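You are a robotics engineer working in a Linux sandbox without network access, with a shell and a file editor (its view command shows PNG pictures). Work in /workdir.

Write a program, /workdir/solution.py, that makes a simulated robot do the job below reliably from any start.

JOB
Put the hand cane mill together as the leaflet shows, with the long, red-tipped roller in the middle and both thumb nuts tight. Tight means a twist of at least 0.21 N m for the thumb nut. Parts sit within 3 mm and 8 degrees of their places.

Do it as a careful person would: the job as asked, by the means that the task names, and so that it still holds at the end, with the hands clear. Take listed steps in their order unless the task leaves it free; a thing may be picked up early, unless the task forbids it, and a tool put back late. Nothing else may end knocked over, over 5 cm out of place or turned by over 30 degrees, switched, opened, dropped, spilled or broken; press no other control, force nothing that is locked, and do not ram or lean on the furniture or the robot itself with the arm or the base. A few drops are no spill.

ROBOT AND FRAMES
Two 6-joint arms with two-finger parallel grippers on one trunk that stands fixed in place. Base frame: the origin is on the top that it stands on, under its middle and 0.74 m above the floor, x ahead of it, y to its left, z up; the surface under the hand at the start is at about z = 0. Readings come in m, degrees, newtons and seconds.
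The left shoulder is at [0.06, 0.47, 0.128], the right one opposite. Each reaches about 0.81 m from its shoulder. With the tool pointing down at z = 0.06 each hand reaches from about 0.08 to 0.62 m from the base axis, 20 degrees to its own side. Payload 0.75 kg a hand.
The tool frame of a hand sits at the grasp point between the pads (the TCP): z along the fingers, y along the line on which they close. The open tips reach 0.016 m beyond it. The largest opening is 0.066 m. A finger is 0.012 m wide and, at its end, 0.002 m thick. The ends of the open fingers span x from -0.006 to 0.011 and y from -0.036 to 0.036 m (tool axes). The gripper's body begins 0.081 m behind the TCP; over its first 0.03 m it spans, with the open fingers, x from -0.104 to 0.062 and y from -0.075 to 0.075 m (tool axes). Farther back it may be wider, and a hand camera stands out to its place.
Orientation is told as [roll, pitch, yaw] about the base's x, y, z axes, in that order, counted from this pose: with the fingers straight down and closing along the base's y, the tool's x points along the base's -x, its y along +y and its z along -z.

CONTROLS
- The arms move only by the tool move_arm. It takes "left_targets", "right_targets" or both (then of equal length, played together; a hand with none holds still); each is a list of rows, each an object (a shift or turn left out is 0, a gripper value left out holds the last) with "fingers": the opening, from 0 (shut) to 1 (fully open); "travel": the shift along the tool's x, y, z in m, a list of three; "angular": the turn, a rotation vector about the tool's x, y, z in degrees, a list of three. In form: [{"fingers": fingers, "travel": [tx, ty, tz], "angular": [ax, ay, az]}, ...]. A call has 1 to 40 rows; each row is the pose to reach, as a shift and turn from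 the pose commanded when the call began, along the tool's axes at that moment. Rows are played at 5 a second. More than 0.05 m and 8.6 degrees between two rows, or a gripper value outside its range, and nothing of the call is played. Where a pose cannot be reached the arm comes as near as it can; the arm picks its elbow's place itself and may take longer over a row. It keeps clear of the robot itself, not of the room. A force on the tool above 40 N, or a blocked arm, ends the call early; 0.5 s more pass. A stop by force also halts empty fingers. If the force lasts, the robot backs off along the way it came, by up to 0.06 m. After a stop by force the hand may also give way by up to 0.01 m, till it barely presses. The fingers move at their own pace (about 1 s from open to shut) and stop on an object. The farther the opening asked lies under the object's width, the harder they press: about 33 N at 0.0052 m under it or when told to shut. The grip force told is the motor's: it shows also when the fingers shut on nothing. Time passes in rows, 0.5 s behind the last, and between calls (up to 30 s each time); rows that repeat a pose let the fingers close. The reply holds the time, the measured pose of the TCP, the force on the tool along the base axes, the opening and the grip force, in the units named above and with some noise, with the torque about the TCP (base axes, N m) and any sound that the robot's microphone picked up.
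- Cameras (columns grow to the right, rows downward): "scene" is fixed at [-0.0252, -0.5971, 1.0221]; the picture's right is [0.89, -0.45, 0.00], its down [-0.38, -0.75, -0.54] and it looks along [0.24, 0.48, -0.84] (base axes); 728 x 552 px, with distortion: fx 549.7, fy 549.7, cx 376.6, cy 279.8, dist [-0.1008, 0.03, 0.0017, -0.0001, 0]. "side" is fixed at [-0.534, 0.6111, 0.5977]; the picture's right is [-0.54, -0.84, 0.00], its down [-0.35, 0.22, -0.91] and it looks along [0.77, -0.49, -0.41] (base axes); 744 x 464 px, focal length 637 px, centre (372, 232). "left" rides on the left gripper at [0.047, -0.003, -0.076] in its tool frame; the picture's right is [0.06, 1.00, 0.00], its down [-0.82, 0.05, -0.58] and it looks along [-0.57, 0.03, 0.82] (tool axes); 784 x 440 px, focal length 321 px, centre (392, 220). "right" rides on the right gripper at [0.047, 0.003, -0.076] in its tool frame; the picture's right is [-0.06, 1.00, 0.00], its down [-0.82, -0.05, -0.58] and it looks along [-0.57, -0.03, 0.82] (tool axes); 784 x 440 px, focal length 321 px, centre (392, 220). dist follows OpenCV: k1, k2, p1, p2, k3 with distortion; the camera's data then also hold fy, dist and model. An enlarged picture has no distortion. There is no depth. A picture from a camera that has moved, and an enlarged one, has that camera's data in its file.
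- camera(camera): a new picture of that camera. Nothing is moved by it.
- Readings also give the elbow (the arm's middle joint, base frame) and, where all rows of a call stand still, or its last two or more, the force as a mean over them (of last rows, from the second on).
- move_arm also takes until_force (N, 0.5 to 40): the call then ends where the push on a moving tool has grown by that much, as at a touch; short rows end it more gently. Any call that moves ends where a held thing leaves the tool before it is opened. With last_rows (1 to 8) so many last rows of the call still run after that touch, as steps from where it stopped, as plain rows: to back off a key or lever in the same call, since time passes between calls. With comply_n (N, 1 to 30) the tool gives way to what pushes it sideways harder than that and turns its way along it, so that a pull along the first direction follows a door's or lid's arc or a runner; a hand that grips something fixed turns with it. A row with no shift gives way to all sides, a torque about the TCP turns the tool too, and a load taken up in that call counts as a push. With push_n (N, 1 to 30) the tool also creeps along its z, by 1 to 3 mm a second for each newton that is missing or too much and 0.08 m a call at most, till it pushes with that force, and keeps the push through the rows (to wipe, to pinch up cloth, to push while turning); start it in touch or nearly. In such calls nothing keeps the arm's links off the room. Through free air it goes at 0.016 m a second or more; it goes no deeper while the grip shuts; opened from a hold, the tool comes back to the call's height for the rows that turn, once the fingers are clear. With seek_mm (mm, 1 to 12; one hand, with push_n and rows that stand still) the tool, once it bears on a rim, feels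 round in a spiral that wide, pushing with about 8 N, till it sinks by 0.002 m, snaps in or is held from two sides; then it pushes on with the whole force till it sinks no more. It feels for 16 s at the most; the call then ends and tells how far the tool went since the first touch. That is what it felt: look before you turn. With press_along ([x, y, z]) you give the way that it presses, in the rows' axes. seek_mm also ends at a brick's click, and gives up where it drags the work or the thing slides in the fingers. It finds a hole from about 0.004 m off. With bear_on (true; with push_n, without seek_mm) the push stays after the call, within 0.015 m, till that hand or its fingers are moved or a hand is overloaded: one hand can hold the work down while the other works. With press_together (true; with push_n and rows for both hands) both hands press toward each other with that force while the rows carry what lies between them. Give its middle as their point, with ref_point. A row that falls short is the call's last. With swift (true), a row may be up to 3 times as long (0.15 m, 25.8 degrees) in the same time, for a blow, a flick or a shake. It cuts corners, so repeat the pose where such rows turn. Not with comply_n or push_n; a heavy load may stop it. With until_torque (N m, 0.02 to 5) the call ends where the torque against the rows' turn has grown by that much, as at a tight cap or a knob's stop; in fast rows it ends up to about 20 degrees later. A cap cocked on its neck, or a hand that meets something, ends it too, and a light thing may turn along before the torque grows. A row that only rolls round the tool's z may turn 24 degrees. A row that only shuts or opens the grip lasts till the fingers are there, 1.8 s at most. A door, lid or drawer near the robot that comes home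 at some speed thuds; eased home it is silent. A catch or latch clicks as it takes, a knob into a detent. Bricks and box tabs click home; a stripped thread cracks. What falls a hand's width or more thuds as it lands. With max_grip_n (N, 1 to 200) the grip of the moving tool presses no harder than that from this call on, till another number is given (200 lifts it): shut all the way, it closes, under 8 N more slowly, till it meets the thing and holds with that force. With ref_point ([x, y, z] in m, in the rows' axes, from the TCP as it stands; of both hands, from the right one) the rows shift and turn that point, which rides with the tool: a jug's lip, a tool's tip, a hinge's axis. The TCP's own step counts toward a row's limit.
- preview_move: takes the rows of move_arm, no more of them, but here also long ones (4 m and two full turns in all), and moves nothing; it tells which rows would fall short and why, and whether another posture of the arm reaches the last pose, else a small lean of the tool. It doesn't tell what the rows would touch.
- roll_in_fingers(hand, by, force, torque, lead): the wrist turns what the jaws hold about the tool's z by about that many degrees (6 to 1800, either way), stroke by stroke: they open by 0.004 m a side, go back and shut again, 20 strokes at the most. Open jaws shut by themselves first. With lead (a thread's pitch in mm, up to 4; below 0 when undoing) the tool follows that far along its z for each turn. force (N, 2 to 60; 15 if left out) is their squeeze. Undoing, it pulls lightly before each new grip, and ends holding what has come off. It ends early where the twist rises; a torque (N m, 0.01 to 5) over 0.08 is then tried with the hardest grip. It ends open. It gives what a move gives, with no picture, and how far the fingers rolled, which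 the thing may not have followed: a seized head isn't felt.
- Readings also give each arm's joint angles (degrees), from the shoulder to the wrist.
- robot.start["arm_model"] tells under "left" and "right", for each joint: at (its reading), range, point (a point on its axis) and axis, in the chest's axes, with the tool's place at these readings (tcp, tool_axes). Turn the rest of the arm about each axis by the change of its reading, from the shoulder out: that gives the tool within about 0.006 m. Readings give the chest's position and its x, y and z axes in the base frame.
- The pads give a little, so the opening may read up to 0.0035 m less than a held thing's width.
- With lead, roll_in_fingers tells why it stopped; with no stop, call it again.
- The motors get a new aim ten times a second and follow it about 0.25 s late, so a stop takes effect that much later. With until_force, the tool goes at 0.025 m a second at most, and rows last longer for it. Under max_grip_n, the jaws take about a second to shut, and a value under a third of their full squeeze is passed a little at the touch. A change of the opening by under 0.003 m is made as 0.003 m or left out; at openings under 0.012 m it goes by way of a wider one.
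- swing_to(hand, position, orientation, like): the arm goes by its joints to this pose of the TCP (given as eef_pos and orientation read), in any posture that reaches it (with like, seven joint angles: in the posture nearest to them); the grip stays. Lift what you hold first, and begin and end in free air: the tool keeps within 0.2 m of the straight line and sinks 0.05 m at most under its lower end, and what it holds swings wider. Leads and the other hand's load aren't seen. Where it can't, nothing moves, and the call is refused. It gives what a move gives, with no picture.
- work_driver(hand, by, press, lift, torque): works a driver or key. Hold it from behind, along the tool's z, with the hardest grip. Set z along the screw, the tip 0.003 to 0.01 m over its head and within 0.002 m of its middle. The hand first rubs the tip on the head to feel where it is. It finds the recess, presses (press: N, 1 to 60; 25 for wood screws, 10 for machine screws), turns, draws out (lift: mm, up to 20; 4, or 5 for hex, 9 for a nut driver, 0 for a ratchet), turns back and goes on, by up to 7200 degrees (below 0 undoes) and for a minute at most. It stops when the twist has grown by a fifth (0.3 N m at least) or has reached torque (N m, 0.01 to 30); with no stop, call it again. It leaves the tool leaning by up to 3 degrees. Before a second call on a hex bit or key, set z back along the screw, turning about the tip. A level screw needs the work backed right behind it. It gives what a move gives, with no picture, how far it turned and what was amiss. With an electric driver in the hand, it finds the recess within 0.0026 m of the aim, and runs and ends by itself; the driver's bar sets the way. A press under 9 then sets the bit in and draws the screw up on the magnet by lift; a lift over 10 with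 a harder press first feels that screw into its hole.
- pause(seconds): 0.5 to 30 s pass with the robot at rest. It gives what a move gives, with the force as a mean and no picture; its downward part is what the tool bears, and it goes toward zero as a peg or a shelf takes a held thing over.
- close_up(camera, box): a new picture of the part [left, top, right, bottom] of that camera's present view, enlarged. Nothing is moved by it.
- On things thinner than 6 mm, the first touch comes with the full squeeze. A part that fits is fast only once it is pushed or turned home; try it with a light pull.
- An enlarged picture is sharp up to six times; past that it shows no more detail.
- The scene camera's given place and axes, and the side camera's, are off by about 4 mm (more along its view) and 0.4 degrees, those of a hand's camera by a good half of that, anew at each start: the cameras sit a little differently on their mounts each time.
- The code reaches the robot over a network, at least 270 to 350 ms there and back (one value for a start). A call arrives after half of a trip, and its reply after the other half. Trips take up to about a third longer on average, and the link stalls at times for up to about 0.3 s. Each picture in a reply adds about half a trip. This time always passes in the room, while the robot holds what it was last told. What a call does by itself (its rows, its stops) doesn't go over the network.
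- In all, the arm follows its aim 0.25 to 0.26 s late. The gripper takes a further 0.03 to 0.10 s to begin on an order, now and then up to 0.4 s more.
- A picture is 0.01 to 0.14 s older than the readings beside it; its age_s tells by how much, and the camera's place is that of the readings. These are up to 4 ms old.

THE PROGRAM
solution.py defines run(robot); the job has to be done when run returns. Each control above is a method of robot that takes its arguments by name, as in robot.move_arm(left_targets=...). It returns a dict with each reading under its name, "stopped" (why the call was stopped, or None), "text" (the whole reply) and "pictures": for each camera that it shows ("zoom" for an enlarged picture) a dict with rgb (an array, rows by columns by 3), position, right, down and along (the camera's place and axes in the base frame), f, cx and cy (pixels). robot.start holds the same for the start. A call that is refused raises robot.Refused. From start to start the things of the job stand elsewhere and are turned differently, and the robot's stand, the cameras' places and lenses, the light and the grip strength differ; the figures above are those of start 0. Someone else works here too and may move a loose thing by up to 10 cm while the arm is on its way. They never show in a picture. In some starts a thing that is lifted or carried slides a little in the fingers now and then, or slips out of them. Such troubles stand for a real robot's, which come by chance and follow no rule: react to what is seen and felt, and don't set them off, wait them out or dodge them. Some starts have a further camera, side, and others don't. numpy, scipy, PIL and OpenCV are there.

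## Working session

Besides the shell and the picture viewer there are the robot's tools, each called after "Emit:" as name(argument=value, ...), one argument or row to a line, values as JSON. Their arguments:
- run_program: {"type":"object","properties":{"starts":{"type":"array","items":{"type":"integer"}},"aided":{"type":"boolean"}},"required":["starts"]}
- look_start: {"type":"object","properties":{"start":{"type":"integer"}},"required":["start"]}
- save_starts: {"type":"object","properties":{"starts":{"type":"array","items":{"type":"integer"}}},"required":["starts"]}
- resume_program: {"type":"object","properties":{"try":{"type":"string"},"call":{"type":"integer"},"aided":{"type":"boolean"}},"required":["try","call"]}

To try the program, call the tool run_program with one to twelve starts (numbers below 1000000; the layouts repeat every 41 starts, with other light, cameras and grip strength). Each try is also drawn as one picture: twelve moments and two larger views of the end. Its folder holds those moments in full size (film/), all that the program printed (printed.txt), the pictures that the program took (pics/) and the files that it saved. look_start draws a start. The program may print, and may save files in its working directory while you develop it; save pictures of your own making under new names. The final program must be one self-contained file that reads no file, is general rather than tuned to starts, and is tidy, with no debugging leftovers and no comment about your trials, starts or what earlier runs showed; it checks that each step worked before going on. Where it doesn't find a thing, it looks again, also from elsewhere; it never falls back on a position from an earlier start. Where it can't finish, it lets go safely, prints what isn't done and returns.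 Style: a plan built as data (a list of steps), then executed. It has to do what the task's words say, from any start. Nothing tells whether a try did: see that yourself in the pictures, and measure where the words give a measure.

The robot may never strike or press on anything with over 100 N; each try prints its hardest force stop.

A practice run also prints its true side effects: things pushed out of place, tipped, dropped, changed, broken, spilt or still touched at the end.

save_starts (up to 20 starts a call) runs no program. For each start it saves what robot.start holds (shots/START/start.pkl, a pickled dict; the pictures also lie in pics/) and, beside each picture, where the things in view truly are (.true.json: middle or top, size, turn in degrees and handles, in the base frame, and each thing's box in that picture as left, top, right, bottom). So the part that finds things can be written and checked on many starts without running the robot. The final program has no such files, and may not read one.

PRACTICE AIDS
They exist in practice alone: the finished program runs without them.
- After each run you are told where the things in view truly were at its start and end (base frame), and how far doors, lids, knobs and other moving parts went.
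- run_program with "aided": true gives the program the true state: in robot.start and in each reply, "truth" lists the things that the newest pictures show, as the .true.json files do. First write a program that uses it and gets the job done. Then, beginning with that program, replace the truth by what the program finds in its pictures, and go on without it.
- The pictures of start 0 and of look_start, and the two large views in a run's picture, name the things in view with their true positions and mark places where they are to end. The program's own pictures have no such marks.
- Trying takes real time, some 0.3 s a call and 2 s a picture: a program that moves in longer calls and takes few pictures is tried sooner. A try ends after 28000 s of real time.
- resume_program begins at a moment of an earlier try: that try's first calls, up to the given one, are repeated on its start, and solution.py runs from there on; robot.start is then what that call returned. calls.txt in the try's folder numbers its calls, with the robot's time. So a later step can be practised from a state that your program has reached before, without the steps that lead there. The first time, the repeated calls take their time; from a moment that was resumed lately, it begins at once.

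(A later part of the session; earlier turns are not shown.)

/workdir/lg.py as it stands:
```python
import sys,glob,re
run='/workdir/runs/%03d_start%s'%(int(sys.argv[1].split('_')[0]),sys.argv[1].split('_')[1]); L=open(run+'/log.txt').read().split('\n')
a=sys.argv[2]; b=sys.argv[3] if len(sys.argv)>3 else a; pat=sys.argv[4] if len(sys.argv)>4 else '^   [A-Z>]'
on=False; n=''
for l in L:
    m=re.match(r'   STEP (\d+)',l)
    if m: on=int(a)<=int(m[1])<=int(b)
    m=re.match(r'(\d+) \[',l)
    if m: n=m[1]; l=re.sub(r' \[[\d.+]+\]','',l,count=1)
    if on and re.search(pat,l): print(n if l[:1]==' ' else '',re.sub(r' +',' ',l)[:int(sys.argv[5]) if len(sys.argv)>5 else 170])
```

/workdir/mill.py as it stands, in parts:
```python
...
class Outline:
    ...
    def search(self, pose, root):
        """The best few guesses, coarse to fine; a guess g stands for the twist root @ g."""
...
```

Emit:
run_program(
  starts=[71,72,73,74,75,76,77,78,79,80],
)

```text
start 71: the program ran to its end; ended at 2448 s after 884 calls; force stops 0; side effects: none; picture: runs/055_start71/film.png
truly, at the start (base frame, m): bronze bush middle [0.243, 0.133, 0.009], turned -29.0 degrees; short roller middle [0.312, 0.36, 0.064], turned 172.0 degrees; gear middle [0.538, -0.326, 0.011], turned -120.0 degrees; bronze bush middle [0.117, 0.242, 0.009], turned 4.0 degrees; long roller middle [0.284, 0.209, 0.075], turned -118.0 degrees; gear middle [0.11, -0.138, 0.011], turned -2.0 degrees; bronze bush middle [0.296, 0.464, 0.009], turned 98.0 degrees; short roller middle [0.534, 0.395, 0.064], turned 16.0 degrees; gear middle [0.216, -0.49, 0.011], turned 44.0 degrees; spacer tube middle [0.425, 0.175, 0.062], turned -90.0 degrees; spacer tube middle [0.425, 0.125,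 0.062], turned -90.0 degrees; bridge plate middle [0.431, -0.104, 0.006], turned 115.0 degrees; crank middle [0.323, -0.339, 0.037], turned 119.0 degrees; thumb nut middle [0.412, -0.352, 0.009], turned -132.0 degrees; thumb nut middle [0.092, -0.34, 0.009], turned -8.0 degrees; draining block middle [0.425, 0.265, 0.02], turned -90.0 degrees
truly, at the end (base frame, m): bronze bush middle [0.301, -0.001, 0.118], turned -23.0 degrees; short roller middle [0.3, -0.001, 0.084], turned 135.0 degrees; gear middle [0.301, -0.05, 0.138], turned -148.0 degrees; bronze bush middle [0.3, -0.1, 0.118], turned -108.0 degrees; long roller middle [0.301, -0.05, 0.095], turned -150.0 degrees; gear middle [0.3, -0.1, 0.138], turned 15.0 degrees; bronze bush middle [0.301, -0.05, 0.118], turned -121.0 degrees; short roller middle [0.3, -0.1, 0.084], turned 135.0 degrees; gear middle [0.3, 0.0, 0.138], turned -45.0 degrees; spacer tube middle [0.3, 0.055, 0.07], turned -106.0 degrees; spacer tube middle [0.3, -0.155, 0.07], turned -98.0 degrees; bridge plate middle [0.301, -0.051, 0.115], turned 90.0 degrees; crank middle [0.301, -0.103, 0.184], turned -90.0 degrees; thumb nut middle [0.3, 0.055, 0.13], turned 102.0 degrees; thumb nut middle [0.3, -0.155, 0.13], turned -109.0 degrees
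Trying to fit the middle bush: missed the bronze bush
DONE
884 calls cpu 165 MB 346

start 72: the program ran to its end; ended at 2370 s after 821 calls; force stops 0; side effects: none; picture: runs/055_start72/film.png
truly, at the start (base frame, m): bronze bush middle [0.257, 0.258, 0.009], turned -179.0 degrees; short roller middle [0.31, 0.139, 0.064], turned -27.0 degrees; gear middle [0.267, -0.319, 0.011], turned 32.0 degrees; bronze bush middle [0.299, 0.435, 0.009], turned -86.0 degrees; long roller middle [0.068, -0.072, 0.075], turned 100.0 degrees; gear middle [0.139, -0.148, 0.011], turned -172.0 degrees; bronze bush middle [0.126, 0.185, 0.009], turned 130.0 degrees; short roller middle [0.545, 0.196, 0.024], turned -84.0 degrees; gear middle [0.282, -0.432, 0.011], turned -179.0 degrees; spacer tube middle [0.423, 0.083, 0.062], turned -87.0 degrees; spacer tube middle [0.425, 0.033, 0.062], turned -87.0 degrees; bridge plate middle [0.403, -0.156, 0.006], turned -89.0 degrees; crank middle [0.47, -0.409, 0.037], turned -65.0 degrees; thumb nut middle [0.34, -0.139, 0.009], turned -93.0 degrees; thumb nut middle [0.208, -0.433, 0.009], turned -119.0 degrees; draining block middle [0.418, 0.173, 0.02], turned -87.0 degrees
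truly, at the end (base frame, m): short roller middle [0.25, -0.051, 0.084], turned -59.0 degrees; gear middle [0.25, -0.051, 0.138], turned 60.0 degrees; long roller middle [0.25, -0.1, 0.095], turned 31.0 degrees; gear middle [0.25, -0.149, 0.138], turned 120.0 degrees; bronze bush middle [0.25, -0.149, 0.118], turned 149.0 degrees; short roller middle [0.25, -0.15, 0.084], turned 60.0 degrees; gear middle [0.25, -0.1, 0.138], turned -91.0 degrees; spacer tube middle [0.25, 0.004, 0.07], turned -90.0 degrees; spacer tube middle [0.25, -0.205, 0.07], turned -82.0 degrees; bridge plate middle [0.25, -0.1, 0.115], turned -90.0 degrees; crank middle [0.251, -0.153, 0.184], turned -89.0 degrees; thumb nut middle [0.25, 0.005, 0.13], turned 102.0 degrees; thumb nut middle [0.25, -0.205, 0.13], turned -166.0 degrees
Trying to fit the crank: right arm stopped: stopped in row 6 (right hand): the held thing left the tool; the commanded pose is now the measured one
DONE
821 calls cpu 168 MB 341

start 73: the program ran to its end; ended at 2380 s after 879 calls; force stops 0; side effects: none; picture: runs/055_start73/film.png
truly, at the start (base frame, m): bronze bush middle [0.137, 0.12, 0.009], turned -3.0 degrees; short roller middle [0.343, 0.074, 0.064], turned 106.0 degrees; gear middle [0.062, -0.281, 0.011], turned 32.0 degrees; bronze bush middle [0.517, 0.183, 0.009], turned -147.0 degrees; long roller middle [0.302, 0.16, 0.075], turned 0.0 degrees; gear middle [0.501, -0.397, 0.011], turned -2.0 degrees; bronze bush middle [0.296, 0.319, 0.009], turned -144.0 degrees; short roller middle [0.283, 0.254, 0.064], turned 85.0 degrees; gear middle [0.387, -0.318, 0.011], turned -94.0 degrees; spacer tube middle [0.425, 0.075, 0.062], turned -90.0 degrees; spacer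 tube middle [0.425, 0.025, 0.062], turned -90.0 degrees; bridge plate middle [0.489, -0.164, 0.006], turned -91.0 degrees; crank middle [0.221, -0.419, 0.037], turned 90.0 degrees; thumb nut middle [0.415, -0.077, 0.009], turned -56.0 degrees; thumb nut middle [0.247, -0.541, 0.009], turned -49.0 degrees; draining block middle [0.425, 0.165, 0.02], turned -90.0 degrees
truly, at the end (base frame, m): bronze bush middle [0.3, -0.2, 0.118], turned 43.0 degrees; short roller middle [0.3, -0.2, 0.084], turned 60.0 degrees; gear middle [0.3, -0.2, 0.138], turned 120.0 degrees; long roller middle [0.3, -0.151, 0.095], turned -30.0 degrees; gear middle [0.3, -0.151, 0.138], turned 91.0 degrees; bronze bush middle [0.3, -0.151, 0.118], turned 162.0 degrees; short roller middle [0.3, -0.1, 0.084], turned 45.0 degrees; gear middle [0.3, -0.101, 0.138], turned -74.0 degrees; spacer tube middle [0.3, -0.045, 0.07], turned -117.0 degrees; spacer tube middle [0.3, -0.255, 0.07], turned -102.0 degrees; bridge plate middle [0.3, -0.151, 0.115], turned -90.0 degrees; crank middle [0.3, -0.205, 0.183], turned -90.0 degrees; thumb nut middle [0.3, -0.045, 0.13], turned -171.0 degrees; thumb nut middle [0.3, -0.255, 0.13], turned -16.0 degrees
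DONE
879 calls cpu 172 MB 337

start 74: the program ran to its end; ended at 2110 s after 773 calls; force stops 0; side effects: none; picture: runs/055_start74/film.png
truly, at the start (base frame, m): bronze bush middle [0.105, -0.013, 0.009], turned -141.0 degrees; short roller middle [0.503, 0.281, 0.064], turned 107.0 degrees; gear middle [0.094, -0.213, 0.011], turned 150.0 degrees; bronze bush middle [0.478, 0.44, 0.009], turned -155.0 degrees; long roller middle [0.419, 0.139, 0.075], turned -140.0 degrees; gear middle [0.236, -0.431, 0.011], turned 168.0 degrees; bronze bush middle [0.537, 0.469, 0.009], turned 80.0 degrees; short roller middle [0.175, 0.333, 0.064], turned 175.0 degrees; gear middle [0.074, -0.334, 0.011], turned -7.0 degrees; spacer tube middle [0.369, 0.248, 0.062], turned -90.0 degrees; spacer tube middle [0.369, 0.198, 0.062], turned -90.0 degrees; bridge plate middle [0.371, -0.098, 0.006], turned -115.0 degrees; crank middle [0.438, -0.315, 0.037], turned -179.0 degrees; thumb nut middle [0.109, -0.117, 0.009], turned 37.0 degrees; thumb nut middle [0.268, -0.339, 0.009], turned 81.0 degrees; draining block middle [0.37, 0.338, 0.02], turned -90.0 degrees
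truly, at the end (base frame, m): bronze bush middle [0.25, -0.049, 0.118], turned -82.0 degrees; short roller middle [0.25, 0.049, 0.084], turned 47.0 degrees; gear middle [0.25, 0.05, 0.138], turned 47.0 degrees; bronze bush middle [0.25, 0.05, 0.118], turned 157.0 degrees; long roller middle [0.25, 0.0, 0.095], turned 150.0 degrees; gear middle [0.25, 0.0, 0.138], turned 150.0 degrees; bronze bush middle [0.25, 0.0, 0.118], turned 10.0 degrees; short roller middle [0.25, -0.05, 0.084], turned 135.0 degrees; gear middle [0.25, -0.049, 0.138], turned -105.0 degrees; spacer tube middle [0.25, -0.105, 0.07], turned -82.0 degrees; spacer tube middle [0.25, 0.105, 0.07], turned -129.0 degrees; bridge plate middle [0.25, 0.001, 0.115], turned -90.0 degrees; crank middle [0.25, -0.053, 0.184], turned -90.0 degrees; thumb nut middle [0.25, -0.105, 0.13], turned -110.0 degrees; thumb nut middle [0.25, 0.105, 0.13], turned 100.0 degrees; draining block middle [0.369, 0.338, 0.02], turned -91.0 degrees
DONE
773 calls cpu 181 MB 346

start 75: the program ran to its end; ended at 2235 s after 808 calls; force stops 0; side effects: none; picture: runs/055_start75/film.png
truly, at the start (base frame, m): bronze bush middle [0.314, 0.443, 0.009], turned -47.0 degrees; short roller middle [0.261, 0.25, 0.064], turned 89.0 degrees; gear middle [0.172, 0.107, 0.011], turned -122.0 degrees; bronze bush middle [0.517, 0.314, 0.009], turned 71.0 degrees; long roller middle [0.314, 0.341, 0.075], turned 30.0 degrees; gear middle [0.16, -0.022, 0.011], turned -115.0 degrees; bronze bush middle [0.472, 0.547, 0.009], turned 4.0 degrees; short roller middle [0.565, 0.418, 0.064], turned -115.0 degrees; gear middle [0.319, -0.449, 0.011], turned -92.0 degrees; spacer tube middle [0.425,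 0.225, 0.062], turned -90.0 degrees; spacer tube middle [0.425, 0.175, 0.062], turned -90.0 degrees; bridge plate middle [0.409, -0.012, 0.006], turned -91.0 degrees; crank middle [0.505, -0.303, 0.037], turned 99.0 degrees; thumb nut middle [0.098, -0.132, 0.009], turned 158.0 degrees; thumb nut middle [0.25, -0.266, 0.009], turned 59.0 degrees; draining block middle [0.425, 0.315, 0.02], turned -90.0 degrees
truly, at the end (base frame, m): bronze bush middle [0.3, -0.05, 0.118], turned -88.0 degrees; short roller middle [0.3, 0.049, 0.084], turned 90.0 degrees; gear middle [0.3, 0.049, 0.138], turned -30.0 degrees; bronze bush middle [0.3, 0.0, 0.118], turned 31.0 degrees; long roller middle [0.3, 0.0, 0.095], turned -30.0 degrees; gear middle [0.3, -0.049, 0.138], turned 167.0 degrees; bronze bush middle [0.3, 0.049, 0.118], turned -60.0 degrees; short roller middle [0.3, -0.05, 0.084], turned 167.0 degrees; gear middle [0.3, 0.0, 0.138], turned -30.0 degrees; spacer tube middle [0.3, -0.105, 0.07], turned -141.0 degrees; spacer tube middle [0.3, 0.105, 0.07], turned -126.0 degrees; bridge plate middle [0.3, -0.001, 0.115], turned -90.0 degrees; crank middle [0.299, -0.054, 0.183], turned -90.0 degrees; thumb nut middle [0.3, -0.105, 0.13], turned 28.0 degrees; thumb nut middle [0.3, 0.105, 0.13], turned -169.0 degrees; draining block middle [0.425, 0.316, 0.02], turned -90.0 degrees
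Trying to fit the left bush: left arm stopped: stopped in row 10 (left hand): the held thing left the tool; the commanded pose is now the measured one
DONE
808 calls cpu 167 MB 336

start 76: the program ran to its end; ended at 2305 s after 826 calls; force stops 0; side effects: none; picture: runs/055_start76/film.png
truly, at the start (base frame, m): bronze bush middle [0.133, 0.076, 0.009], turned -94.0 degrees; short roller middle [0.499, 0.112, 0.038], turned 103.0 degrees; gear middle [0.27, -0.531, 0.011], turned -174.0 degrees; bronze bush middle [0.078, 0.094, 0.009], turned 78.0 degrees; long roller middle [0.233, 0.244, 0.075], turned 16.0 degrees; gear middle [0.096, -0.058, 0.011], turned -78.0 degrees; bronze bush middle [0.238, 0.339, 0.009], turned 31.0 degrees; short roller middle [0.525, 0.381, 0.064], turned 175.0 degrees; gear middle [0.413, -0.338, 0.011], turned 65.0 degrees; spacer tube middle [0.375, 0.175, 0.062], turned -90.0 degrees; spacer tube middle [0.375, 0.125, 0.062], turned -90.0 degrees; bridge plate middle [0.369, -0.082, 0.006], turned -96.0 degrees; crank middle [0.178, -0.233, 0.037], turned 103.0 degrees; thumb nut middle [0.442, -0.175, 0.009], turned 94.0 degrees; thumb nut middle [0.254, -0.403, 0.009], turned -175.0 degrees; draining block middle [0.375, 0.265, 0.02], turned -90.0 degrees
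truly, at the end (base frame, m): bronze bush middle [0.25, 0.0, 0.118], turned -3.0 degrees; short roller middle [0.25, -0.099, 0.084], turned 74.0 degrees; gear middle [0.25, 0.0, 0.138], turned -61.0 degrees; bronze bush middle [0.25, -0.099, 0.118], turned 165.0 degrees; long roller middle [0.25, -0.05, 0.095], turned -30.0 degrees; gear middle [0.25, -0.099, 0.138], turned -166.0 degrees; bronze bush middle [0.25, -0.05, 0.118], turned 72.0 degrees; short roller middle [0.25, 0.0, 0.084], turned 119.0 degrees; gear middle [0.25, -0.05, 0.138], turned 90.0 degrees; spacer tube middle [0.25, 0.055, 0.07], turned -105.0 degrees; spacer tube middle [0.25, -0.154, 0.07], turned -142.0 degrees; bridge plate middle [0.25, -0.049, 0.115], turned -90.0 degrees; crank middle [0.25, -0.103, 0.183], turned -90.0 degrees; thumb nut middle [0.25, 0.055, 0.13], turned 59.0 degrees; thumb nut middle [0.25, -0.155, 0.13], turned -153.0 degrees
DONE
826 calls cpu 217 MB 339

start 77: the program ran to its end; ended at 2486 s after 906 calls; force stops 0; side effects: none; picture: runs/055_start77/film.png
truly, at the start (base frame, m): bronze bush middle [0.499, 0.063, 0.009], turned -131.0 degrees; short roller middle [0.265, 0.14, 0.064], turned 161.0 degrees; gear middle [0.424, -0.456, 0.011], turned -84.0 degrees; bronze bush middle [0.302, 0.031, 0.009], turned -130.0 degrees; long roller middle [0.195, 0.232, 0.075], turned 29.0 degrees; gear middle [0.138, -0.613, 0.011], turned -84.0 degrees; bronze bush middle [0.157, 0.299, 0.009], turned -115.0 degrees; short roller middle [0.644, 0.222, 0.064], turned -170.0 degrees; gear middle [0.368, -0.336, 0.011], turned -160.0 degrees; spacer tube middle [0.425, 0.075, 0.062], turned -90.0 degrees; spacer tube middle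 [0.425, 0.025, 0.062], turned -90.0 degrees; bridge plate middle [0.159, -0.097, 0.006], turned -72.0 degrees; crank middle [0.446, -0.247, 0.037], turned 18.0 degrees; thumb nut middle [0.461, -0.128, 0.009], turned -38.0 degrees; thumb nut middle [0.208, -0.438, 0.009], turned -16.0 degrees; draining block middle [0.425, 0.165, 0.02], turned -90.0 degrees
truly, at the end (base frame, m): bronze bush middle [0.3, -0.2, 0.118], turned -176.0 degrees; short roller middle [0.3, -0.101, 0.084], turned 90.0 degrees; gear middle [0.3, -0.15, 0.138], turned -30.0 degrees; bronze bush middle [0.3, -0.101, 0.118], turned -175.0 degrees; long roller middle [0.3, -0.15, 0.095], turned -30.0 degrees; gear middle [0.3, -0.2, 0.138], turned 47.0 degrees; bronze bush middle [0.3, -0.15, 0.118], turned -159.0 degrees; short roller middle [0.3, -0.2, 0.084], turned 105.0 degrees; gear middle [0.3, -0.1, 0.138], turned -90.0 degrees; spacer tube middle [0.301, -0.045, 0.07], turned -144.0 degrees; spacer tube middle [0.3, -0.255, 0.07], turned -143.0 degrees; bridge plate middle [0.3, -0.15, 0.115], turned -90.0 degrees; crank middle [0.3, -0.203, 0.183], turned -90.0 degrees; thumb nut middle [0.3, -0.045, 0.13], turned -66.0 degrees; thumb nut middle [0.3, -0.255, 0.13], turned -15.0 degrees
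DONE
906 calls cpu 164 MB 345

start 78: the program ran to its end; ended at 2367 s after 867 calls; force stops 0; side effects: none; picture: runs/055_start78/film.png
truly, at the start (base frame, m): bronze bush middle [0.122, 0.077, 0.009], turned 63.0 degrees; short roller middle [0.317, 0.441, 0.064], turned 10.0 degrees; gear middle [0.223, -0.177, 0.011], turned 177.0 degrees; bronze bush middle [0.153, 0.188, 0.009], turned 165.0 degrees; long roller middle [0.219, 0.262, 0.075], turned 85.0 degrees; gear middle [0.072, -0.276, 0.011], turned 47.0 degrees; bronze bush middle [0.254, 0.34, 0.009], turned 111.0 degrees; short roller middle [0.525, 0.426, 0.064], turned -97.0 degrees; gear middle [0.232, -0.347, 0.011], turned -45.0 degrees; spacer tube middle [0.425, 0.275, 0.062], turned -90.0 degrees; spacer tube middle [0.425, 0.225, 0.062], turned -90.0 degrees; bridge plate middle [0.47, 0.039, 0.006], turned -83.0 degrees; crank middle [0.459, -0.248, 0.037], turned 99.0 degrees; thumb nut middle [0.219, 0.093, 0.009], turned -83.0 degrees; thumb nut middle [0.107, -0.188, 0.009], turned -161.0 degrees; draining block middle [0.425, 0.365, 0.02], turned -90.0 degrees
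truly, at the end (base frame, m): bronze bush middle [0.3, 0.0, 0.118], turned 143.0 degrees; short roller middle [0.3, 0.0, 0.084], turned -60.0 degrees; gear middle [0.3, 0.05, 0.138], turned -90.0 degrees; bronze bush middle [0.3, 0.099, 0.118], turned -168.0 degrees; long roller middle [0.3, 0.05, 0.095], turned 89.0 degrees; gear middle [0.3, 0.001, 0.138], turned -60.0 degrees; bronze bush middle [0.3, 0.05, 0.118], turned 84.0 degrees; short roller middle [0.3, 0.099, 0.084], turned -149.0 degrees; gear middle [0.3, 0.099, 0.138], turned 91.0 degrees; spacer tube middle [0.3, -0.055, 0.07], turned 129.0 degrees; spacer tube middle [0.3, 0.155, 0.07], turned -126.0 degrees; bridge plate middle [0.3, 0.049, 0.115], turned -90.0 degrees; crank middle [0.3, -0.004, 0.183], turned -90.0 degrees; thumb nut middle [0.3, -0.055, 0.13], turned 159.0 degrees; thumb nut middle [0.3, 0.155, 0.13], turned 161.0 degrees; draining block middle [0.426, 0.365, 0.02], turned -90.0 degrees
Trying to fit the right thumb nut: the thumb nut is not where it was
Trying to fit the middle gear: right arm stopped: stopped in row 12 (right hand): the held thing left the tool; the commanded pose is now the measured one
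DONE
867 calls cpu 174 MB 330

start 79: the program ran to its end; ended at 2172 s after 801 calls; force stops 0; side effects: none; picture: runs/055_start79/film.png
truly, at the start (base frame, m): bronze bush middle [0.115, 0.119, 0.009], turned -2.0 degrees; short roller middle [0.261, 0.123, 0.064], turned 157.0 degrees; gear middle [0.352, -0.495, 0.011], turned -76.0 degrees; bronze bush middle [0.125, -0.078, 0.009], turned -77.0 degrees; long roller middle [0.132, 0.058, 0.075], turned 76.0 degrees; gear middle [0.118, -0.216, 0.011], turned 75.0 degrees; bronze bush middle [0.271, 0.325, 0.009], turned 24.0 degrees; short roller middle [0.58, 0.187, 0.064], turned -121.0 degrees; gear middle [0.13, -0.347, 0.011], turned 99.0 degrees; spacer tube middle [0.39, 0.163, 0.062], turned -92.0 degrees; spacer tube middle [0.388, 0.113, 0.062], turned -92.0 degrees; bridge plate middle [0.31, -0.365, 0.006], turned 7.0 degrees; crank middle [0.402, -0.112, 0.037], turned 129.0 degrees; thumb nut middle [0.398, -0.212, 0.009], turned 52.0 degrees; thumb nut middle [0.213, -0.467, 0.009], turned -179.0 degrees; draining block middle [0.393, 0.253, 0.02], turned -92.0 degrees
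truly, at the end (base frame, m): bronze bush middle [0.249, -0.15, 0.118], turned 25.0 degrees; short roller middle [0.25, -0.051, 0.084], turned 135.0 degrees; gear middle [0.249, -0.101, 0.138], turned -30.0 degrees; bronze bush middle [0.249, -0.101, 0.118], turned 176.0 degrees; long roller middle [0.249, -0.101, 0.095], turned -31.0 degrees; gear middle [0.25, -0.05, 0.138], turned 15.0 degrees; bronze bush middle [0.25, -0.051, 0.118], turned -12.0 degrees; short roller middle [0.25, -0.149, 0.084], turned -150.0 degrees; gear middle [0.249, -0.15, 0.138], turned 90.0 degrees; spacer tube middle [0.25, -0.205, 0.07], turned -98.0 degrees; spacer tube middle [0.25, 0.005, 0.07], turned -96.0 degrees; bridge plate middle [0.249, -0.101, 0.115], turned 90.0 degrees; crank middle [0.248, -0.155, 0.183], turned -91.0 degrees; thumb nut middle [0.25, 0.005, 0.13], turned 10.0 degrees; thumb nut middle [0.25, -0.205, 0.13], turned -152.0 degrees
Trying to fit the right bush: the bronze bush will not go home
DONE
801 calls cpu 161 MB 341

start 80: the program ran to its end; ended at 2185 s after 798 calls; force stops 0; side effects: none; picture: runs/055_start80/film.png
truly, at the start (base frame, m): bronze bush middle [0.273, 0.232, 0.009], turned -162.0 degrees; short roller middle [0.541, 0.178, 0.064], turned -147.0 degrees; gear middle [0.231, -0.3, 0.011], turned -53.0 degrees; bronze bush middle [0.513, 0.354, 0.009], turned -161.0 degrees; long roller middle [0.143, -0.027, 0.075], turned -89.0 degrees; gear middle [0.447, -0.448, 0.011], turned -83.0 degrees; bronze bush middle [0.202, 0.022, 0.009], turned 84.0 degrees; short roller middle [0.504, 0.259, 0.064], turned -180.0 degrees; gear middle [0.116, -0.34, 0.011], turned 26.0 degrees; spacer tube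 middle [0.406, 0.128, 0.062], turned -92.0 degrees; spacer tube middle [0.404, 0.078, 0.062], turned -92.0 degrees; bridge plate middle [0.452, -0.149, 0.006], turned 87.0 degrees; crank middle [0.441, -0.363, 0.037], turned -24.0 degrees; thumb nut middle [0.309, -0.314, 0.009], turned -68.0 degrees; thumb nut middle [0.255, -0.492, 0.009], turned -111.0 degrees; draining block middle [0.41, 0.218, 0.02], turned -92.0 degrees
truly, at the end (base frame, m): bronze bush middle [0.3, -0.149, 0.118], turned 13.0 degrees; short roller middle [0.3, -0.051, 0.084], turned -164.0 degrees; gear middle [0.3, -0.05, 0.138], turned -44.0 degrees; bronze bush middle [0.3, -0.051, 0.118], turned -21.0 degrees; long roller middle [0.3, -0.1, 0.095], turned 150.0 degrees; gear middle [0.301, -0.1, 0.138], turned -31.0 degrees; bronze bush middle [0.3, -0.1, 0.118], turned 19.0 degrees; short roller middle [0.3, -0.149, 0.084], turned 61.0 degrees; gear middle [0.3, -0.149, 0.138], turned 1.0 degrees; spacer tube middle [0.3, 0.005, 0.07], turned -101.0 degrees; spacer tube middle [0.3, -0.204, 0.07], turned -174.0 degrees; bridge plate middle [0.3, -0.1, 0.115], turned 90.0 degrees; crank middle [0.3, -0.153, 0.184], turned -90.0 degrees; thumb nut middle [0.3, 0.005, 0.13], turned -123.0 degrees; thumb nut middle [0.3, -0.205, 0.13], turned -115.0 degrees
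DONE
798 calls cpu 164 MB 347
```

```bash
cd /workdir
python3 lg.py 55_71 13 13 '' 170 | grep -n -B28 -A14 "missed" | cut -c1-190 | head -70
```

```text
47- 554 move_arm t=1544.8 l [197. 14.5 23.6] [ -0.3 -1.8 -153.5] gap 27.6 grip 33.2 F [-2.0, 8.7, -3.1] 
48-554  CARRY [190. 10. -2.] miss [-0.3 0.3 2. ]
49- 555 move_arm t=1546.2 l [197. 14.2 23.9] [ -0.2 -1.9 -153.5] gap 47.5 grip 0.0 F [-1.5, 5.2, -1.0] 
50- 556 move_arm t=1549.2 l [202.6 16.7 78.9] [ 0. -1.7 -153. ] gap 47.5 grip 0.0 F [2.4, -6.5, 0.5] 
51- 557 camera t=None left 
52-557  base: sup 0.74 sur 1.3 len 227 d [-0.06 -0.37 -0.05 -0.02 0. -0.06]
53-557  long roller: sup 0.64 sur 0.8 len 110 d [-0.03 0.25 0.19 -0.03 0.02 -0.04]
54-557  bronze bush: sup 0.77 sur 0.7 len 435 d [ 1.78 0.46 0.52 0.04 -0.01 -0.01]
55-557  CHOOSE bronze bush [190. 8. -1.] 0/-150 right angle 7 w 30 tilt 7
56- 558 move_arm t=1553.8 l [188.2 62. 205. ] [ 0.3 -1.4 -151.8] gap 47.5 grip 0.0 F [2.9, -5.4, 2.0] 
57- 559 move_arm t=1560.0 l [336.1 376.7 274.1] [ -0.4 -0.6 -58.4] gap 47.5 grip 0.1 F [-1.5, 0.7, -3.0] 
58- 560 move_arm t=1566.2 l [184. 558.1 283.7] [ 0.1 0.2 34.8] gap 47.5 grip 0.1 F [-1.2, 0.8, -2.4] 
59- 561 move_arm t=1572.6 r [ 346.1 -362.3 279. ] [ 1.2 -3.4 58.2] gap 66.0 grip 0.0 F [-3.8, -0.7, -4.2] 
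60- 562 move_arm t=1578.8 r [179.4 -29.7 208.5] [ -2.8 -7.2 151.2] gap 66.0 grip 0.1 F [3.5, 10.8, 6.2] 
61- 563 move_arm t=1582.0 r [195.4 16.1 82.5] [ -2.5 -7. 151.4] gap 66.0 grip 0.0 F [-3.6, -9.9, -3.8] 
62- 564 move_arm t=1583.4 r [195.4 16.3 82.9] [ -2.5 -7. 151.4] gap 48.0 grip 0.1 F [-2.7, -6.4, -3.5] 
63- 565 camera t=None right 
64-565  base: sup 0.76 sur 1.7 len 222 d [-0.13 -0.31 -0.22 0.02 -0.03 0.11]
65-565  bronze bush: sup 0.68 sur 1.1 len 389 d [-0.04 0.22 0.11 0.03 0.1 0.04]
66-565  gear: sup 0.67 sur 1.5 len 357 d [-0.22 0.19 0.35 -0. 0.01 0.04]
67-565  bronze bush: sup 0.74 sur 0.6 len 421 d [-0.51 0.01 0.16 0.06 0.01 0.01]
68- 566 move_arm t=1586.4 r [190.8 20.2 49.6] [ -2.5 -7. 151.6] gap 48.0 grip 0.0 F [-2.2, -4.0, -1.3] 
69- 567 move_arm t=1588.6 r [189.1 20.2 33.5] [ -2.7 -7. 151.4] gap 48.0 grip 0.1 F [0.7, -0.6, -0.8] 
70- 568 move_arm t=1590.4 r [188.6 21.8 29.5] [ -2.8 -7.1 151.7] gap 48.0 grip 0.0 F [0.3, 0.7, 0.5] 
71- 569 move_arm t=1592.2 r [188.8 22.8 29.2] [ -3.1 -7.2 151.7] gap 0.0 grip 24.3 F [2.9, 8.3, 1.4] 
72- 570 move_arm t=1594.0 r [188.5 22. 29.1] [ -2.9 -7.1 151.7] gap 47.8 grip 0.1 F [0.8, 1.3, 0.1] 
73- 571 move_arm t=1597.0 r [194. 19.9 82.3] [ -3. -7.1 151.8] gap 47.8 grip 0.0 F [2.8, 7.1, -1.1] 
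74-571  FORGET bronze bush [191. 9. -1.]
75:571  > Trying to fit the middle bush: missed the bronze bush
76- 572 pause t=1598.8 
77-572  ADD bronze bush [298. -54. 118.] 0/-1
78- 573 move_arm t=1602.6 r [192.3 19.7 264.1] [-24.7 -10.8 155.3] gap 47.8 grip 0.1 F [-1.6, 1.8, -1.9] 
79- 574 move_arm t=1606.0 r [303.3 -45.4 184.8] [ -2.6 -15.3 125.5] gap 47.8 grip 0.1 F [-1.4, -0.9, -1.4] 
80- 575 move_arm t=1607.6 r [303.6 -45.1 185. ] [ -2.7 -15.4 125.5] gap 65.8 grip 0.1 F [1.8, 5.3, 0.9] 
81- 576 camera t=None right 
82-576  base: sup 0.62 sur 0.4 len 124 d [ 0.05 0.09 0.03 0.01 -0.02 -0.02]
83-576  long roller: sup 0.64 sur 0.9 len 891 d [-0.11 0.1 -0.07 0.13 -0.38 0.2 ]
84-576  gear: sup 0.60 sur 0.4 len 612 d [ 0.02 0.14 0.08 -0. -0.02 0.02]
85-576  bridge plate: sup 0.70 sur 1.6 len 591 d [ 0.07 0.24 0.28 0.02 -0. -0.12]
86-576  short roller: sup 0.55 sur 0.5 len 470 d [ 0.05 0.03 -0.01 -0.04 0.01 -0.09]
87-576  short roller: sup 0.50 sur 0.3 len 264 d [-0.02 0. 0.02 0.01 -0.07 0.09]
88-576  bronze bush: sup 0.22 sur 0.9 len 370 d [ 0.11 -0.22 0.63 1.1 -0.08 -0.08]
89- 577 move_arm t=1610.8 r [303.5 -44.7 220.6] [ -3.2 -15.6 125.8] gap 65.8 grip 0.0 F [-2.6, -2.8, -4.3] 
```

```bash
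cd /workdir; python3 lg.py 55_79 15 15 '^(   (CHOOSE|>|CANDS|ADD|FORGET|LOAD|CARRY|WEAVE|SEATED))' 150 | head -90; python3 lg.py 55_72 13 19 '^(   (CHOOSE|>|CANDS|ADD|FORGET|SEATED))' 200
```

```text
562  CHOOSE bronze bush [114. 120. -0.] 0/-6 left angle 14 w 30 tilt 14
573  LOAD True [-1.96 -0.29 -1.04 -0.91 0.67 -0.57] gap 28.6
575  LOAD True [-1.96 -0.28 -1.11 -1.08 0.84 -0.63] gap 28.6
578  LOAD True [-2.14 -0.65 -1.13 0.15 0.62 0.29] gap 28.6
579  CARRY [360. 0. 12.] miss [-1.2 0.2 -0.6]
580  CARRY [360.1 0. 4. ] miss [ 1.1 0.9 -1.1]
581  CARRY [360. -0.1 4. ] miss [ 0.2 -0.8 0.2]
582  CARRY [359.9 -0. 4. ] miss [-0.7 0.7 -2.3]
583  CARRY [360.1 -0. 4. ] miss [ 0.6 2. -1.5]
584  CARRY [360. -0.2 4. ] miss [0.9 0.1 0.4]
585  CARRY [360. 0. -2.] miss [-0.8 -1.6 2.3]
588  CHOOSE bronze bush [358. -2. -1.] 0/60 right angle 7 w 30 tilt 7
601  LOAD True [ 0.84 1.22 -2.3 0.14 -1.67 0.5 ] gap 28.6
603  LOAD True [ 0.58 0.88 -2.25 1.21 -2.36 0.03] gap 28.6
607  LOAD True [ 0.61 0.93 -2.42 1.19 -2.63 0.16] gap 28.6
608  CARRY [ 248.6 -148.5 153.5] miss [-0.5 0.2 0.6]
609  CARRY [ 248.5 -148.6 142.5] miss [-0.4 -0.5 0.4]
610  CARRY [ 248.5 -148.6 131.9] miss [-0.3 0.3 1.1]
611  CARRY [ 248.6 -148.6 122. ] miss [0.7 0.6 0.4]
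612  CARRY [ 248.6 -148.6 111.4] miss [0.9 2.5 6.1]
613  CARRY [ 248.6 -148.6 106.4] miss [1.4 3.4 8. ]
614  CARRY [ 248.6 -148.6 105. ] miss [1.4 3.5 9.4]
615  LOAD True [ 1.88 2. -7.99 -2.65 0.1 1.12] gap 27.6
615  > Trying to fit the right bush: the bronze bush will not go home
621  LOAD True [ 1.74 1.94 -8.4 -0.8 -2.94 1.03] gap 27.6
622  CARRY [ 480. -470. 12.] miss [-1.6 -0.9 -1. ]
623  CARRY [ 480.1 -470.1 4. ] miss [ 1.6 -1.1 1.7]
624  CARRY [ 479.9 -470. 4. ] miss [-0.3 -0.4 0.1]
625  CARRY [ 480. -470. 4.] miss [-0.2 -0.2 0.9]
626  CARRY [ 480. -470. -2.] miss [-0.4 0.4 2.5]
629  CHOOSE bronze bush [ 480. -469. -1.] 0/-30 right angle 0 w 30 tilt 0
637  LOAD True [-0.18 0.29 -1.2 0.98 -1.23 -0.05] gap 27.6
639  LOAD True [-0.16 0.32 -1.48 1.27 -1.83 -0.04] gap 27.6
642  LOAD True [-0.19 0.22 -1.52 1.42 -2.11 -0.05] gap 27.6
643  CARRY [ 248.6 -148.3 153.5] miss [-0.9 0.5 -0.1]
644  CARRY [ 248.5 -148.5 153.5] miss [-0.6 0.7 -0.7]
645  CARRY [ 248.5 -148.5 153.5] miss [ 1.1 0.2 -0.5]
646  CARRY [ 248.5 -148.5 153.5] miss [ 0.5 -0. -0.7]
647  CARRY [ 248.5 -148.5 142.5] miss [ 0.5 0.6 -1.3]
648  CARRY [ 248.6 -148.5 130.2] miss [-0.8 -0.5 0.9]
649  CARRY [ 248.6 -148.6 120.1] miss [-0.1 -0.5 1.3]
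650  CARRY [ 248.6 -148.6 110.4] miss [-0.2 -0.6 1.7]
651  CARRY [ 248.7 -148.6 105. ] miss [-0.1 -0.5 6.1]
652  LOAD True [ 0.58 0.72 -1.61 -0.17 1.27 -0.03] gap 27.6
661  SEATED [-0. -0. -0.] 0/30
480  CHOOSE bronze bush [302. 434. -0.] 0/-6 left angle 7 w 30 tilt 7
507  CHOOSE bronze bush [351. -1. -1.] 0/-135 right angle 0 w 30 tilt 0
546  SEATED [ 0.3 0.2 -0.2] 1/-120
550  CHOOSE bronze bush [260. 257. -0.] 0/6 left angle 14 w 30 tilt 14
585  SEATED [ 0.3 -0.5 0.8] 0/-0
591  CHOOSE bronze bush [128. 185. -0.] 0/-6 left angle 7 w 30 tilt 7
612  CHOOSE bronze bush [350. -1. -1.] 0/-15 right angle 0 w 30 tilt 0
651  SEATED [ 0.3 -0.1 -0.4] 0/15
654  CHOOSE gear [ 282. -433. -0.] 0/15 right angle 0 w 27 tilt 0
658  CHOOSE gear [ 282. -433. 0.] 0/60 right angle 0 w 27 tilt 0
690  SEATED [0. 0.2 0.1] 0/135
693  CHOOSE gear [ 267. -320. -0.] 0/17 right angle 0 w 27 tilt 0
697  CHOOSE gear [ 267. -320. -0.] 0/32 right angle 0 w 27 tilt 0
727  SEATED [ 0.3 -0. -0. ] 0/60
731  CHOOSE gear [ 140. -149. -0.] 0/8 right angle 7 w 27 tilt 7
761  SEATED [0.5 0.5 0.3] 0/-61
764  CHOOSE crank [ 448. -364. -0.] 0/-65 right angle 0 w 17 tilt 0
774  > Trying to fit the crank: right arm stopped: stopped in row 6 (right hand): the held thing left the tool; the commanded pose is now the measured one
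775  FORGET crank [ 452. -363. 27.]
776  ADD crank [ 237. -151. 186.] 0/-105
782  FORGET crank [ 251. -101. 149.]
795  CANDS ccr0(473,-409)=0.73 ccr0(475,-413)=0.39 ccr0(484,-432)=0.28 cpu 166
795  ADD crank [ 473. -409. 37.] 0/-65
795  CHOOSE crank [ 451. -362. 0.] 0/-65 right angle 21 w 17 tilt 21
819  SEATED [-0.1 0.2 0.2] 1/-89
```

```bash
cd /workdir; python3 lg.py 55_71 13 13 '^(   (CHOOSE|>|CANDS|ADD|FORGET|SEATED))' 200; grep -h "missed the" runs/0[45]*/printed.txt | sort | uniq -c; cat runs/04[1459]*/printed.txt runs/05[15]*/printed.txt | grep Trying | sed -E 's/Trying to [^:]*: //; s/row [0-9]+//; s/(left|right)//g' | sort | uniq -c | sort -rn
```

```text
534  CHOOSE bronze bush [299. 460. -0.] 0/-6 left angle 7 w 30 tilt 7
557  CHOOSE bronze bush [190. 8. -1.] 0/-150 right angle 7 w 30 tilt 7
571  FORGET bronze bush [191. 9. -1.]
571  > Trying to fit the middle bush: missed the bronze bush
572  ADD bronze bush [298. -54. 118.] 0/-1
579  FORGET bronze bush [298. -54. 109.]
599  CANDS bbu0(179,86)=0.68 bbu0(179,86)=0.68 bbu0(179,86)=0.68 bbu69(178,95)=0.25 bbu69(177,94)=0.22 bbu180(179,86)=0.21 bbu180(182,90)=0.21 bbu180(182,82)=0.20 bbu69(182,93)=0.19 cpu 146
599  ADD bronze bush [179. 86. 9.] 0/0
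599  CHOOSE bronze bush [179. 86. -0.] 0/0 right angle 14 w 30 tilt 14
637  SEATED [ 0.6 -0.4 0.5] 1/-76
      3 Trying to fit the bridge plate: missed the bridge plate
      1 Trying to fit the left bush: missed the bronze bush
      1 Trying to fit the left gear: missed the gear
      1 Trying to fit the left thumb nut: missed the thumb nut
      2 Trying to fit the middle bush: missed the bronze bush
      1 Trying to fit the right thumb nut: missed the bronze bush
      1 Trying to fit the right thumb nut: missed the thumb nut
      1 Trying to make room round the mill: missed the bridge plate
     15  arm stopped: stopped in  ( hand): the held thing  the tool; the commanded pose is now the measured one
      9 cannot find a short roller
      8 cannot get at a thumb nut
      8  arm stopped: stopped in  ( hand): the force on the tool passed its limit at 40 N (the readings are from after the stop); the commanded pose is now the measured one
      6 the bronze bush is not where it was
      5 the thumb nut is not where it was
      5 nowhere to put the bridge plate
      4 missed the bronze bush
      2 the short roller is not where it was
      2 the long roller is not where it was
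      2 the bronze bush will not go home
      2 missed the thumb nut
      2 missed the bridge plate
      1 the long roller does not sit as it should
      1 the gear is not where it was
      1 the bridge plate keeps shifting in the fingers
      1 the bridge plate does not sit as it should
      1 missed the gear
      1  arm stopped: stopped in  ( hand): the force on the tool passed its limit at 41 N (the readings are from after the stop); the commanded pose is now the measured one
```

```bash
cd /workdir; python3 - <<'E'
import glob,re
for f in sorted(glob.glob('runs/0[3-5]*/log.txt')):
    L=open(f).read().split('\n'); step=''; ch=''; nch=0
    for i,l in enumerate(L):
        if l.startswith('   STEP'): step=l[3:40]
        if l.startswith('   CHOOSE'): ch=l[10:80]
        if 'held thing left' in l and l[:1].isdigit():
            p=re.search(r' [lr] (\[.*?\])',l)[1]
            add=[x[7:70] for x in L[i:i+900] if x.startswith('   ADD')]
            kind=' '.join(ch.split('[')[0].split())
            add=[a for a in add if a.startswith(kind)][:2]
            print(f[5:-8],re.search(r'row \d+',l)[0],p,'|',ch[:45],'|',add)
E
```

```text
035_start6 row 10 [303.6 313.4  62.4] | long roller [196. 310.  24.] 90/90 left angle | ['long roller [279. 311.  24.] 90/0']
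037_start1 row 26 [ 366.6 -496.2  190.5] | bridge plate [400. -43.  -0.] 0/-89 right ang | ['bridge plate [ 380. -487.    6.] 0/11']
037_start15 row 10 [497.  175.  166.7] | short roller [532. 286.   0.] 0/59 left angle | ['short roller [520. 242.  63.] 0/73']
037_start21 row 7 [233.2  47.4  56.6] | bronze bush [232.  40.  -0.] 0/-30 right angl | ['bronze bush [243.  31.  13.] 69/-43', 'bronze bush [ 483. -484.   13.] 69/120']
037_start21 row 15 [ 372.2 -275.5  201.5] | bronze bush [ 487. -491.   10.] 69/120 right  | ['bronze bush [ 527. -351.   13.] 69/-120']
041_start2 row 10 [280.4 482.1  64.5] | long roller [320. 508.  24.] 90/-67 left angl | ['long roller [255. 472.  24.] 90/-67']
041_start2 row 16 [297.2 294.6 195.8] | bronze bush [194. 505.  10.] 69/-55 left angl | ['bronze bush [196. 533.  13.] 69/48']
041_start6 row 6 [324.  170.7 154.9] | long roller [367. 185.  24.] 90/-83 left angl | ['long roller [315. 247.  24.] 90/-97']
044_start25 row 8 [412.2  16.5 126.6] | spacer tube [422.   9.  22.] 0/9 right angle  | ['spacer tube [422.   8.  61.] 0/9']
045_start50 row 5 [ 117.2 -273.3   54.8] | gear [ 115. -269.    0.] 0/-0 right angle 0 w | ['gear [ 115. -267.   11.] 0/60']
046_start47 row 17 [298.5 -39.5 143.7] | bronze bush [350. 149.  10.] 69/87 left angle | []
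046_start47 row 11 [299.  -37.7 193.9] | bronze bush [350. 149.  10.] 69/87 left angle | []
046_start57 row 7 [ 35.8 -92.9  50.3] | gear [ 26. -91.   0.] 0/-7 right angle 45 w 2 | ['gear [  27. -101.   11.] 0/14']
046_start65 row 17 [236.3  57.8 191.4] | gear [154.  60.  -0.] 0/50 left angle 7 w 27  | ['gear [155.  83.  11.] 180/-174']
046_start67 row 8 [412.  148.5 124.4] | spacer tube [412. 151.  22.] 0/-10 left angle | ['spacer tube [412. 152.  61.] 0/-9']
046_start67 row 10 [ 375.  -157.6  103.2] | gear [ 371. -210.    0.] 0/26 right angle 14  | ['gear [ 373. -146.   11.] 0/23']
047_start65 row 9 [157.3  72.   60.6] | gear [154.  83.  22.] 180/-174 left angle 173 | ['gear [294.   1. 138.] 0/-91', 'gear [152.  87.  11.] 180/-173']
049_start49 row 6 [125.5 -31.2  67. ] | gear [126. -35.  -0.] 0/43 right angle 14 w 2 | ['gear [ 299. -100.  138.] 0/-30', 'gear [127. -34.  11.] 0/43']
049_start52 row 6 [132.   33.8 124.5] | gear [128.  18.  -0.] 0/-0 left angle 21 w 27 | ['gear [301.  97. 138.] 0/-94', 'gear [127.  19.  11.] 0/7']
055_start72 row 6 [ 468.1 -395.4   46.9] | crank [ 448. -364.   -0.] 0/-65 right angle 0 | ['crank [ 237. -151.  186.] 0/-105', 'crank [ 473. -409.   37.] 0/-65']
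055_start75 row 10 [313.5 442.9  58.5] | bronze bush [318. 444.  -0.] 0/0 left angle 0 | ['bronze bush [304.  50. 118.] 0/-0', 'bronze bush [331. 444.  13.] 69/-19']
055_start78 row 12 [190.5 -87.3  93.3] | gear [ 221. -175.   -0.] 0/-3 right angle 7 w | ['gear [297.  53. 138.] 0/89', 'gear [ 169. -113.   11.] 0/42']
```

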